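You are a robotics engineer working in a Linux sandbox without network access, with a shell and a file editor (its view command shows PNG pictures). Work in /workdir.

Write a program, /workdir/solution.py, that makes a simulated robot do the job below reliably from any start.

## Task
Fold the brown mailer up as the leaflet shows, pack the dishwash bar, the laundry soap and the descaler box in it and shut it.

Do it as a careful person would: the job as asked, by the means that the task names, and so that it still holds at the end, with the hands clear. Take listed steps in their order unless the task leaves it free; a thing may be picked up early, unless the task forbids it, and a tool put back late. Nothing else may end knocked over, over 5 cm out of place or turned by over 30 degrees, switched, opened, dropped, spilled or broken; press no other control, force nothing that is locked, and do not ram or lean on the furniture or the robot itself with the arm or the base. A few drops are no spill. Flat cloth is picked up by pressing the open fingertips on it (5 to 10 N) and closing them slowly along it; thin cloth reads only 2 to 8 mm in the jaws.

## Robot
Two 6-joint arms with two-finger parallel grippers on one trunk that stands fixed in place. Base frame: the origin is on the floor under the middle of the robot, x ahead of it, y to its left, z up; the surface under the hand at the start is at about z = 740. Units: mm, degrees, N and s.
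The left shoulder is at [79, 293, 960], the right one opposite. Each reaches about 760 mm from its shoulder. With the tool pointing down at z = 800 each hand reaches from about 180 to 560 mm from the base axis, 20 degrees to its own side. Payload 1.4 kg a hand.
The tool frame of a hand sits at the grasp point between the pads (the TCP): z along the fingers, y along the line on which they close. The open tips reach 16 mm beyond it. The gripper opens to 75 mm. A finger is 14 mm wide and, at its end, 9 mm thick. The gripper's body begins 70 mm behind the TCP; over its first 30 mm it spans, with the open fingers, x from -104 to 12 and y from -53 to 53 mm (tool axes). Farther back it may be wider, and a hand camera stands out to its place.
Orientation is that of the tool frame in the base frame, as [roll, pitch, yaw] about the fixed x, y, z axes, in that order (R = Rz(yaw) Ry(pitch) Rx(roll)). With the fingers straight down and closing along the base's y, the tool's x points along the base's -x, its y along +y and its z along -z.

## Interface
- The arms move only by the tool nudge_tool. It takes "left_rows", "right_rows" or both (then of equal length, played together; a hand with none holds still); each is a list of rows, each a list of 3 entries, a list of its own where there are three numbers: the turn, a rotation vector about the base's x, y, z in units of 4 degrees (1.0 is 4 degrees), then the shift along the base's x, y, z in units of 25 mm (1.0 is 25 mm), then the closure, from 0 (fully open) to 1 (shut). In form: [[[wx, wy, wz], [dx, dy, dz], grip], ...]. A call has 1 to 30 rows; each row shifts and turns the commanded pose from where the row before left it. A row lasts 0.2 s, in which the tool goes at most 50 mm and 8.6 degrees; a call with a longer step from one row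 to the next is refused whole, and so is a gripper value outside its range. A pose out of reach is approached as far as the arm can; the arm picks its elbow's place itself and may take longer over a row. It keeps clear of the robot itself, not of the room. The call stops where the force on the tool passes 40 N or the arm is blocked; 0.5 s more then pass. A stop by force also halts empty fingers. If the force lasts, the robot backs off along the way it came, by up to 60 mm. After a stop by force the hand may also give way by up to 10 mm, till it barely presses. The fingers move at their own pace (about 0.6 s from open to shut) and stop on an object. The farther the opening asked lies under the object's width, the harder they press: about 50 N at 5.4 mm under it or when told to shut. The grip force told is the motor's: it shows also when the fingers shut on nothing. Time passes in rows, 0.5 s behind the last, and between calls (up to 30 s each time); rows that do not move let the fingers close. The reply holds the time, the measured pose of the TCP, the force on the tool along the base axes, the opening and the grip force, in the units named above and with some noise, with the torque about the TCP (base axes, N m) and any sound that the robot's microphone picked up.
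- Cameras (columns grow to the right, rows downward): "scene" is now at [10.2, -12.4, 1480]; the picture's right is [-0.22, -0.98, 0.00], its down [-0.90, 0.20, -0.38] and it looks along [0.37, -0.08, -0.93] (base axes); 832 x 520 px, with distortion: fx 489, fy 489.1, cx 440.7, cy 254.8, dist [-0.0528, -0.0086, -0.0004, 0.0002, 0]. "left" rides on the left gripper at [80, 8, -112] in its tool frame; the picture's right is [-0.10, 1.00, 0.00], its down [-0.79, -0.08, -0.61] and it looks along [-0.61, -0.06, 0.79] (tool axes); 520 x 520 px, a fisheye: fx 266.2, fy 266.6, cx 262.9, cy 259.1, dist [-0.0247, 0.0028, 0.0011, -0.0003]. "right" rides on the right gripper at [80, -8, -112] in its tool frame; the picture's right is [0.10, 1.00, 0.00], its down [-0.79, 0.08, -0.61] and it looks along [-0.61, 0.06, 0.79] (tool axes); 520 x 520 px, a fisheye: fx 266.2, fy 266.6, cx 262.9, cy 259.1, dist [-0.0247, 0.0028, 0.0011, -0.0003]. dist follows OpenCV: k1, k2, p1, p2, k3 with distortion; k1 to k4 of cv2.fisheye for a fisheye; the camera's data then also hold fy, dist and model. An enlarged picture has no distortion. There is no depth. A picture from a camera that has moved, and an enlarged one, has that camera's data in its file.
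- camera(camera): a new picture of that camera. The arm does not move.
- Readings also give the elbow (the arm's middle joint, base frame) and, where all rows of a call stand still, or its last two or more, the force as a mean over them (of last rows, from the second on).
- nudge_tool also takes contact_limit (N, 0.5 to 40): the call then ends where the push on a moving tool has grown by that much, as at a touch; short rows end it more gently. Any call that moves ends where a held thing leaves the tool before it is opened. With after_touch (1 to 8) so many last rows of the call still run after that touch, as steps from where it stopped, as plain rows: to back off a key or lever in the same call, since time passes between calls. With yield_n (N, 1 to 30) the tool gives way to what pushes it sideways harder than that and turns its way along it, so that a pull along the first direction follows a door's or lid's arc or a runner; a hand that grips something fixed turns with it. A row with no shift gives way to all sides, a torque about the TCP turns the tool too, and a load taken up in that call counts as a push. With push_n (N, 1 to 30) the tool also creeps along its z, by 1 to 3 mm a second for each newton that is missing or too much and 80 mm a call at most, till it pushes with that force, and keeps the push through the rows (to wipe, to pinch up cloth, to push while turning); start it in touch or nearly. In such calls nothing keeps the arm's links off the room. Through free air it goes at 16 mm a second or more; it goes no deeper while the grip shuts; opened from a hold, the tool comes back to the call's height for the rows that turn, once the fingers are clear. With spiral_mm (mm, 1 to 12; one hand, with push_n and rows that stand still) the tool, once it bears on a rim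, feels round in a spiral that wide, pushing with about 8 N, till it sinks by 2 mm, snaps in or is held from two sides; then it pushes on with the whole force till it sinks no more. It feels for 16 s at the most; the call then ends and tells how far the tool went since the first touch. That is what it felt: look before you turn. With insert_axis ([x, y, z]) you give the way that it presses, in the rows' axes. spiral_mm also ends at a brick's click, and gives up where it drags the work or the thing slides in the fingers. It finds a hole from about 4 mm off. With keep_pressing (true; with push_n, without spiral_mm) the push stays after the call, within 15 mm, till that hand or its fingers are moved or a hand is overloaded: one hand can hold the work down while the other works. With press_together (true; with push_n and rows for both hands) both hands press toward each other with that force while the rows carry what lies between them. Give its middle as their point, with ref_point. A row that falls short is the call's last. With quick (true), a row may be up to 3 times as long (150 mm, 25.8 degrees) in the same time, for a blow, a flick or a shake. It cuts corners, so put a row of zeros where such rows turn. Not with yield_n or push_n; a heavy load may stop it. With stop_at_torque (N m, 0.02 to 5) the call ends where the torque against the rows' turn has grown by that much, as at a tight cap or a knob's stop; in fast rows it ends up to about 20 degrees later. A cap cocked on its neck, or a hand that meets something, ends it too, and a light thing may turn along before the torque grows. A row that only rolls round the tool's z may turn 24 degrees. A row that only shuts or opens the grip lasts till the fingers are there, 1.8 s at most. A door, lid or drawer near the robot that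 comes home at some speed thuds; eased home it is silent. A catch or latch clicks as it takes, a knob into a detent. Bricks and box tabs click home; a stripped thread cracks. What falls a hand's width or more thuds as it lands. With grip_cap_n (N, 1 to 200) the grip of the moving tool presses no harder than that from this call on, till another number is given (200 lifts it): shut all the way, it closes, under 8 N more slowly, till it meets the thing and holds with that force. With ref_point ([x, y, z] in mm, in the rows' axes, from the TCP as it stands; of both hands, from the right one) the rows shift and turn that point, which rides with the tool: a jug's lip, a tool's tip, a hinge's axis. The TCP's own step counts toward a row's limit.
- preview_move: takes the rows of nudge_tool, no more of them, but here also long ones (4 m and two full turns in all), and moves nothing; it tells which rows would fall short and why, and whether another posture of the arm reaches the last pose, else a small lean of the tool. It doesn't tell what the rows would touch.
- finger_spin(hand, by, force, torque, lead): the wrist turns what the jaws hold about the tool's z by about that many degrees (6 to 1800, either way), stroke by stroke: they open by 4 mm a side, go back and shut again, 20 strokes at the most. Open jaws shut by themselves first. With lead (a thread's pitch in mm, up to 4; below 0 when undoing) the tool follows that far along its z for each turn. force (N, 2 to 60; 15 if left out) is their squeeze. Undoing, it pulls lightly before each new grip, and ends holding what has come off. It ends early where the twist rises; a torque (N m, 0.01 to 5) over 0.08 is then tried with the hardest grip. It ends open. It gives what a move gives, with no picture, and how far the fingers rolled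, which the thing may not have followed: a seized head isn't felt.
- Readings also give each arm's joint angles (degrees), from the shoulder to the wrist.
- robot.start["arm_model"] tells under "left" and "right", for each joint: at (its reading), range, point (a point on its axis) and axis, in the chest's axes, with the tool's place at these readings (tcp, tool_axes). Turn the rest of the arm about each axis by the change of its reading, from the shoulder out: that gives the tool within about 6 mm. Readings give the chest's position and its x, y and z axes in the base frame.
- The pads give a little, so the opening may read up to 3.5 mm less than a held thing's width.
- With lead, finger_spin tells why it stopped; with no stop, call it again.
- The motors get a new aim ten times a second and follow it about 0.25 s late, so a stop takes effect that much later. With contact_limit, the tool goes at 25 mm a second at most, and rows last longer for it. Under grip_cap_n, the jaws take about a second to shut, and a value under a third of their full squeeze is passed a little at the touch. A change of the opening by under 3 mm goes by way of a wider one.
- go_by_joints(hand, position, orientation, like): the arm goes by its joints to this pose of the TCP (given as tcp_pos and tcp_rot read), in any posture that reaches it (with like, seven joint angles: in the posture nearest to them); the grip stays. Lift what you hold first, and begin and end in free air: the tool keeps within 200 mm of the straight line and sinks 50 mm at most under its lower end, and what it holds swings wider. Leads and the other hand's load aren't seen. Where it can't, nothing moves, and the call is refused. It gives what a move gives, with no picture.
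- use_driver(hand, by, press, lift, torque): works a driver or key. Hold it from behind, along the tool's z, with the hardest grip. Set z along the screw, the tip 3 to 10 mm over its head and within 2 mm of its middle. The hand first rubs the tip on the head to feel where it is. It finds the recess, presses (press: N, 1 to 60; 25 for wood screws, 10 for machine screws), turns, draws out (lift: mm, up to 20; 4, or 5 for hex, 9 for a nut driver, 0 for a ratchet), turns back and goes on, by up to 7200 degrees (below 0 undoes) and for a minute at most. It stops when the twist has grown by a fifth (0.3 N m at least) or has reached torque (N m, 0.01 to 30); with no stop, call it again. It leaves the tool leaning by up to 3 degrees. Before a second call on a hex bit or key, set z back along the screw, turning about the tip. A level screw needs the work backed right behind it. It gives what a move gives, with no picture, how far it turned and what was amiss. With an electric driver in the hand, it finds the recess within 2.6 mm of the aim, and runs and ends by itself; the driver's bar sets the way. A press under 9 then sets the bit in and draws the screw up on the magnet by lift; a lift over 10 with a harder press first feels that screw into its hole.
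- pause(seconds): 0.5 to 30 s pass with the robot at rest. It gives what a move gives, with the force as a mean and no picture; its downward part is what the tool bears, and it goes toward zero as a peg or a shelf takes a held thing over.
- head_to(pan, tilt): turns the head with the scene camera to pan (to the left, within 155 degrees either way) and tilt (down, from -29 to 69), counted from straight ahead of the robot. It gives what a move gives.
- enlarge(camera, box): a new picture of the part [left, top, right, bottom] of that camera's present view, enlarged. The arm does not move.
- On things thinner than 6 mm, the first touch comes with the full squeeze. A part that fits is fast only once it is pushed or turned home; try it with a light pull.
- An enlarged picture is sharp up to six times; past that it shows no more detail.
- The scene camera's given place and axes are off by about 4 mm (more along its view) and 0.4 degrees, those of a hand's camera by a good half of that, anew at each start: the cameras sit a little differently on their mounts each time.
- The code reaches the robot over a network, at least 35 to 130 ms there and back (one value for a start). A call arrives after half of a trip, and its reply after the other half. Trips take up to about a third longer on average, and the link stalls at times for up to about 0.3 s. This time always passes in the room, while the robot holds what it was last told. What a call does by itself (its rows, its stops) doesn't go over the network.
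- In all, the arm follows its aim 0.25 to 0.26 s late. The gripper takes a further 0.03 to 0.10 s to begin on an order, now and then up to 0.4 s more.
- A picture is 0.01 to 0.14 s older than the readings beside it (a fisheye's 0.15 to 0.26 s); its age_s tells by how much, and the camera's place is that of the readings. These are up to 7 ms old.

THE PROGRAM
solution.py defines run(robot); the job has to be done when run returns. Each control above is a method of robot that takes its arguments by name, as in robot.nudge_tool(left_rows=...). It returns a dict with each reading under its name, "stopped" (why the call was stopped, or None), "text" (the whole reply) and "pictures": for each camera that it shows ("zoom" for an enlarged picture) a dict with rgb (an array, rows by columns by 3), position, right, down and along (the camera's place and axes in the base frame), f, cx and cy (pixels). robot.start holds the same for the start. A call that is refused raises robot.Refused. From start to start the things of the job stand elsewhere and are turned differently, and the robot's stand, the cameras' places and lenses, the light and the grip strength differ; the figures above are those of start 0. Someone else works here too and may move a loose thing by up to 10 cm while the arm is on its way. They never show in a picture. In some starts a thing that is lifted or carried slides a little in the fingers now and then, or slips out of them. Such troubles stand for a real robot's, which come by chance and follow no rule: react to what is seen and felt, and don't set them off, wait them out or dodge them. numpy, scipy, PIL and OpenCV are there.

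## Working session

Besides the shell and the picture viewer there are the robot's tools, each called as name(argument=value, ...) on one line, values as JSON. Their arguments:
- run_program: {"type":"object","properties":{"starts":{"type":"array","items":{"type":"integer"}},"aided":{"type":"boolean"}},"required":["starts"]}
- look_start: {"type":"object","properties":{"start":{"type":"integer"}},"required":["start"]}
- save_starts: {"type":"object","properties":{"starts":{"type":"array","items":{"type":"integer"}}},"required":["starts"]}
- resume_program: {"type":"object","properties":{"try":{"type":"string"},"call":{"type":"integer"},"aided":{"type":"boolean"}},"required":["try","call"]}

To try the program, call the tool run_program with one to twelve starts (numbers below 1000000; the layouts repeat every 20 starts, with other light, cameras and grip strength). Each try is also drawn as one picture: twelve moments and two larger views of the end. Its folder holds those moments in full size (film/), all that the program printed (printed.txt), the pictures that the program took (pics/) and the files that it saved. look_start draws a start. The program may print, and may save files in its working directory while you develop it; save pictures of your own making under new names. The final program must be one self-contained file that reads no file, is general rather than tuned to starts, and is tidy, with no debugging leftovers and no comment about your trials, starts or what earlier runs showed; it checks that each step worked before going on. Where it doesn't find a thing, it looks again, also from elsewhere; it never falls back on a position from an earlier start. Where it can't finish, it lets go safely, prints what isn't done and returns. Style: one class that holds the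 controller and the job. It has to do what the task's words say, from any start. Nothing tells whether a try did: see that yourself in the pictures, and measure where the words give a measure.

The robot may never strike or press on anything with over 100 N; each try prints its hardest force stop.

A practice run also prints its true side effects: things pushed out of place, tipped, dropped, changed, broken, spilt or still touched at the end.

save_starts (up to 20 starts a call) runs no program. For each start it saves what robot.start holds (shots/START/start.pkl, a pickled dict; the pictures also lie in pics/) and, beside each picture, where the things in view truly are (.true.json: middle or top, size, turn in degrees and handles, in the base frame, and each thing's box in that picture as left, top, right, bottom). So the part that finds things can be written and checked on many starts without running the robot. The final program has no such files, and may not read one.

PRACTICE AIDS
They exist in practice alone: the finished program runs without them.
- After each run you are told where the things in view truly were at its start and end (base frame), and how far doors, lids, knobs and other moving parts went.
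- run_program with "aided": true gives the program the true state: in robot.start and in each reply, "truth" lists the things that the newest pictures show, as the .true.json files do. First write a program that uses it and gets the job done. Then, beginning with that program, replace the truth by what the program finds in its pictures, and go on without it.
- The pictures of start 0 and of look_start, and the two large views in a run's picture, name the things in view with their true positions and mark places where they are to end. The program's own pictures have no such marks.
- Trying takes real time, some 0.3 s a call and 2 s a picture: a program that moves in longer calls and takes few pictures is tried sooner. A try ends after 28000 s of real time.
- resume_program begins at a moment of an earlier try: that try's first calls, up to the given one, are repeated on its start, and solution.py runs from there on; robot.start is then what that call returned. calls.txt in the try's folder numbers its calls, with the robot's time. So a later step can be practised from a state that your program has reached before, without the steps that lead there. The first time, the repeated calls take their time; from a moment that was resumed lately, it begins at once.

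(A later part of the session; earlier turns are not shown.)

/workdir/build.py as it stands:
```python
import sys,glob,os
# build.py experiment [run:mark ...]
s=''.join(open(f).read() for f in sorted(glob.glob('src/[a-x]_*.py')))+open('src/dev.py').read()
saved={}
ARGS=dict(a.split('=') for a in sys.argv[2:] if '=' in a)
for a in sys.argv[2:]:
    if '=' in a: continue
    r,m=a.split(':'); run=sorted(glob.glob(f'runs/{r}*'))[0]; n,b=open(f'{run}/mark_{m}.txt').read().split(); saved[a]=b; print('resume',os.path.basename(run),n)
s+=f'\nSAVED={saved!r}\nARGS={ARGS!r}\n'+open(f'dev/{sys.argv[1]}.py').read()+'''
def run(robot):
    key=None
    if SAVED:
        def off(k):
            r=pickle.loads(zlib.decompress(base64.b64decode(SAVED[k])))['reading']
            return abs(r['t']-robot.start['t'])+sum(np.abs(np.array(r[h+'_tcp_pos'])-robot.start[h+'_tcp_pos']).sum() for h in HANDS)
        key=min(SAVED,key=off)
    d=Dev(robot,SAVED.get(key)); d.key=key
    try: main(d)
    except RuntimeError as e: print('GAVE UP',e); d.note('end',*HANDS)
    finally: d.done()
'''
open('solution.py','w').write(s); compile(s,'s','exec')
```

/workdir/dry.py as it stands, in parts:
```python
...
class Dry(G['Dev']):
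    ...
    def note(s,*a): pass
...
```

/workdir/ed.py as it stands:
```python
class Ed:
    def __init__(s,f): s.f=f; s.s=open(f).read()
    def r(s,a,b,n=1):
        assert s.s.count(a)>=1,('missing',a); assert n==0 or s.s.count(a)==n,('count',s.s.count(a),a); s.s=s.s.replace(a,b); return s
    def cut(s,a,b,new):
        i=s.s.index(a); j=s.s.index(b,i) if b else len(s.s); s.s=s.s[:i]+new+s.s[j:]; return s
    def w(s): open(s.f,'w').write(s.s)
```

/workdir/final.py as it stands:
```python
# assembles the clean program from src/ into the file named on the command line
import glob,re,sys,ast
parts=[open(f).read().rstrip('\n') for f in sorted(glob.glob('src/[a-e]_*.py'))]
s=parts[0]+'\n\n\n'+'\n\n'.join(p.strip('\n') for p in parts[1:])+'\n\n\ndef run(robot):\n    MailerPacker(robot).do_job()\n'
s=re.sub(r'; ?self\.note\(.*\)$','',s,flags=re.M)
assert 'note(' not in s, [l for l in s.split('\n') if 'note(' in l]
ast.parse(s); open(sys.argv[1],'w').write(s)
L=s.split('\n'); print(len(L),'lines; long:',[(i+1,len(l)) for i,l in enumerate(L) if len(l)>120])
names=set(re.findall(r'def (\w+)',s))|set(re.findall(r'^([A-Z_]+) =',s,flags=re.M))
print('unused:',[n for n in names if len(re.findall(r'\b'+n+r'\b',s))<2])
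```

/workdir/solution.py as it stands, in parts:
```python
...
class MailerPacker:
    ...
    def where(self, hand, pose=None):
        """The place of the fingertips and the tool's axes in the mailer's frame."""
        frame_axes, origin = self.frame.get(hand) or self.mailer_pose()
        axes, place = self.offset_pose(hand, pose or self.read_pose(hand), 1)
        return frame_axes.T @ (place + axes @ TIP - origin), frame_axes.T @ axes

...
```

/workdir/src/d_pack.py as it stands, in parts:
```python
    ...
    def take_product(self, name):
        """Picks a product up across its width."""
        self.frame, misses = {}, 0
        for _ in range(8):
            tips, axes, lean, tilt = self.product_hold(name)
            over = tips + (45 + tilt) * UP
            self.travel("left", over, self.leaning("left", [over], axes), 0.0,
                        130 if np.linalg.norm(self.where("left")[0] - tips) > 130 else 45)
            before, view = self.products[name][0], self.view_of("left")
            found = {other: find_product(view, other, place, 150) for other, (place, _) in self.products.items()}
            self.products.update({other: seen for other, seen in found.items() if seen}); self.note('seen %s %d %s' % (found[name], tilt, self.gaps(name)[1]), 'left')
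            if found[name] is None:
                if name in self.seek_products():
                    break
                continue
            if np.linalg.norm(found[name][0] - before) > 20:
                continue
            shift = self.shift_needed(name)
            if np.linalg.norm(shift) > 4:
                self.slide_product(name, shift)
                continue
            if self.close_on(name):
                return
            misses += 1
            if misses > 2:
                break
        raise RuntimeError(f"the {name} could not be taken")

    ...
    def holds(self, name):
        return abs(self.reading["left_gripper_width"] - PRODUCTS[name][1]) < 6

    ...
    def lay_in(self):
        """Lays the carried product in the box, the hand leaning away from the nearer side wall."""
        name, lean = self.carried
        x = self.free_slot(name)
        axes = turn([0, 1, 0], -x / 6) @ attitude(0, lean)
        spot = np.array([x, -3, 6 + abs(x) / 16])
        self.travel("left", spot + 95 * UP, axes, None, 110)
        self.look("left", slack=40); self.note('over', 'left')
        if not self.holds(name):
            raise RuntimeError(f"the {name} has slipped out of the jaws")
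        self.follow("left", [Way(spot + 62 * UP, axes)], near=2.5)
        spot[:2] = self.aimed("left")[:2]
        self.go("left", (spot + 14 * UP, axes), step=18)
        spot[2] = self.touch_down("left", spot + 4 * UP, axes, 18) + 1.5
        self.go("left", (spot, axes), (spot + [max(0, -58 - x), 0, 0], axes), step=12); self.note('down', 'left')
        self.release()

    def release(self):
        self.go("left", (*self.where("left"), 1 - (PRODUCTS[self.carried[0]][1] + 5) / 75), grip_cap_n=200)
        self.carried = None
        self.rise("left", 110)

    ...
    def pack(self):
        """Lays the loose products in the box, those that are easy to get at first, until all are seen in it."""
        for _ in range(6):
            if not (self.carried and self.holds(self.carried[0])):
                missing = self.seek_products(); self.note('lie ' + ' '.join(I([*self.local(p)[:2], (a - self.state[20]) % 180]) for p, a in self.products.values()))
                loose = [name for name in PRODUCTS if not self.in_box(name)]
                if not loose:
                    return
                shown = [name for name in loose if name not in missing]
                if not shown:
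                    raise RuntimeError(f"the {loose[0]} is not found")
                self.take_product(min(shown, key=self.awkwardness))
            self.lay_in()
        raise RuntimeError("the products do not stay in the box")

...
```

```bash
cd /workdir && cat > tmp/e.py <<'E'
from ed import Ed
Ed('src/d_pack.py').r('''        if not self.holds(name):
            raise RuntimeError(f"the {name} has slipped out of the jaws")
''','''        if not self.holds(name):      # it has slipped out, and is looked for anew
            self.release(); self.note('! slipped', 'left')
            return
''').r('''        for _ in range(6):
            if not (self.carried and self.holds(self.carried[0])):
''','''        for _ in range(8):
            if not self.carried:
''').w()
Ed('build.py').r('''saved={}
''','''s=s.replace('np.where(free, 1, 0.25))}','np.where(free, 1, 0.25)), "good": good, "lit": lit, "pixels": pixels + normals * offset[:, None]}')
saved={}
''').w()
E
python3 tmp/e.py; python3 build.py x1 && cat dry.py | head -50 && timeout 500 python3 dry.py 28 0 19 2>&1 | tail -8 | cut -c1-300; python3 final.py solution.py
```

```text
# dry run of solution.py (dev build) with an ideal arm and no sight
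import coll,sys,os,pickle,zlib,base64,runpy,numpy as np,traceback
from scipy.spatial.transform import Rotation as Rot
G=runpy.run_path('/workdir/solution.py'); G=G['run'].__globals__
os.makedirs('/tmp/dry',exist_ok=True); os.chdir('/tmp/dry')
S=pickle.load(open('/workdir/shots/14/start.pkl','rb'))
LIMIT=int(sys.argv[1]) if __name__=='__main__' else 28
class Fake:
    Refused=Exception
    def __init__(s): s.start=S
    def nudge_tool(s,**kw):
        d=s.d; r=dict(d.reading); r.update(stopped=None,text=''); d.clicks+=1; n=0
        n=len(kw.get('left_rows') or kw['right_rows']); pose={h:d.read_pose(h) for h in('left','right')}; worst=(999,); bad={}
        for k in range(n):
            for h in pose:
                rows=kw.get(h+'_rows')
                if not rows: continue
                R,p=pose[h]; w,t,g=rows[k]
                assert np.linalg.norm(w)*4<8.6 and np.linalg.norm(t)*25<50 and -1e-9<=g<=1+1e-9,(w,t,g)
                R=Rot.from_rotvec(np.array(w)*4,degrees=True).as_matrix()@R; p=p+25*np.array(t); pose[h]=R,p
                if k%2==1 or k==n-1:
                    q,m=d.inverse(h,(R,p))
                    if m>1: bad[h]=('row',k,p.round(),q.round(),round(m,1))
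                    r[h+'_joint angles']=list(np.insert(q,2,0)); d.reading=dict(r)
                r[h+'_tcp_pos']=p; r[h+'_tcp_rot']=Rot.from_matrix(R).as_euler('xyz',degrees=True); r[h+'_gripper_width']=max(75*(1-g),Dry.w); r[h+'_contact_force']=np.zeros(3)
            if k%2==1 or k==n-1: worst=min(worst,coll.clearance(S['arm_model'],*[np.array(r[h+'_joint angles'])[coll.J] for h in pose],*[r[h+'_gripper_width'] for h in pose])+(k,))
            for h in pose:
                R,p=pose[h]
                if p[0]>320 or p[2]>900 or not kw.get(h+'_rows'): continue
                c=min(np.hypot(max(q[0][0]-171,0),max(q[0][2]-828,0))-q[1] for q in coll.hand_spheres(R,p+16*R[:,2],r[h+'_gripper_width'],h))
                if c<19: bad[h+' plate']=min(round(c),bad.get(h+' plate',99))
        where=[f.name+str(f.lineno) for f in traceback.extract_stack() if f.name not in('<module>','main','go','move','send','f','nudge_tool','attempt')]
        if bad: print('   DRY reach',bad,where)
        if worst[0]<LIMIT-8: print('   DRY near',worst,where)
        r['t']=round(r['t']+.2*n+.6,1); return r
    def pause(s,seconds): return s.d.reading
    def head_to(s,**k): return s.d.reading
G['find_product']=lambda v,n,c,s:Dry.me.products[n]
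class Dry(G['Dev']):
    def view_of(s,*a): Dry.me=s
    def take_product(s,n): Dry.w=G['PRODUCTS'][n][1]; return super().take_product(n)
    def hold_front_wall(s,*a): Dry.w=8.; return super().hold_front_wall(*a)
    w=8.
    def look(s,*a,**k): return True
    def move(s,paths,step=45.,**o):
        A=s.__dict__.setdefault('cmd',{h:(s.inverse(h,s.aim[h])[0],s.grip[h]) for h in s.aim}); worst=(999,)
        for k,st in enumerate(zip(*paths.values())):
            for h,w in zip(paths,st):
                w=G['Way'](*w); f=None if w.force is None else s.mailer_pose()[0]@w.force
                A[h]=(s.inverse(h,s.offset_pose(h,s.to_base(h,w.tips,w.axes),-1,f))[0],A[h][1] if w.grip is None else w.grip)
    ~~~~~~~~~^^^^^^^^^^^
  File "/workdir/dry.py", line 76, in attempt
    try: step()
         ~~~~^^
  File "/workdir/solution.py", line 1548, in pack
    shown = [name for name in loose if name not in missing]
                                       ^^^^^^^^^^^^^^^^^^^
TypeError: argument of type 'NoneType' is not iterable
1736 lines; long: []
unused: ['__init__', 'run']
```

```bash
cd /workdir && grep -n "seek_products" dry.py | cut -c1-200; sed -i 's/def seek_products(s\(.*\)): *pass/def seek_products(s\1): return []/' dry.py; grep -n -A2 "def seek_products" dry.py | cut -c1-200; python3 build.py x1;  timeout 500 python3 dry.py 28 0 2>&1 | tail -4 | cut -c1-300; python3 final.py solution.py
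```

```text
67:    def seek_products(s):
67:    def seek_products(s):
68-        s.park('left','right')
69-        for n in G['PRODUCTS']: s.products.setdefault(n,(np.array([*TRUE[n][:2],752.]),TRUE[n][2]))
  File "/workdir/solution.py", line 1548, in pack
    shown = [name for name in loose if name not in missing]
                                       ^^^^^^^^^^^^^^^^^^^
TypeError: argument of type 'NoneType' is not iterable
1736 lines; long: []
unused: ['run', '__init__']
```

```bash
cd /workdir && sed -i '69a\        return []' dry.py && sed -n 66,72p dry.py | cut -c1-150; python3 build.py x1;  timeout 500 python3 dry.py 28 0 2>&1 | tail -4 | cut -c1-300; python3 final.py solution.py; cp solution.py tmp/final_v1.py
```

```text
    def find_mailer(s): s.state[18:]=TRUE['brown mailer']
    def seek_products(s):
        s.park('left','right')
        for n in G['PRODUCTS']: s.products.setdefault(n,(np.array([*TRUE[n][:2],752.]),TRUE[n][2]))
        return []
    def release(s):
        R,t=s.mailer_pose(); s.products[s.carried[0]]=(R@s.where('left')[0]+t,s.state[20]+90); super().release(); Dry.w=8.
start 0
1736 lines; long: []
unused: ['__init__', 'run']
```

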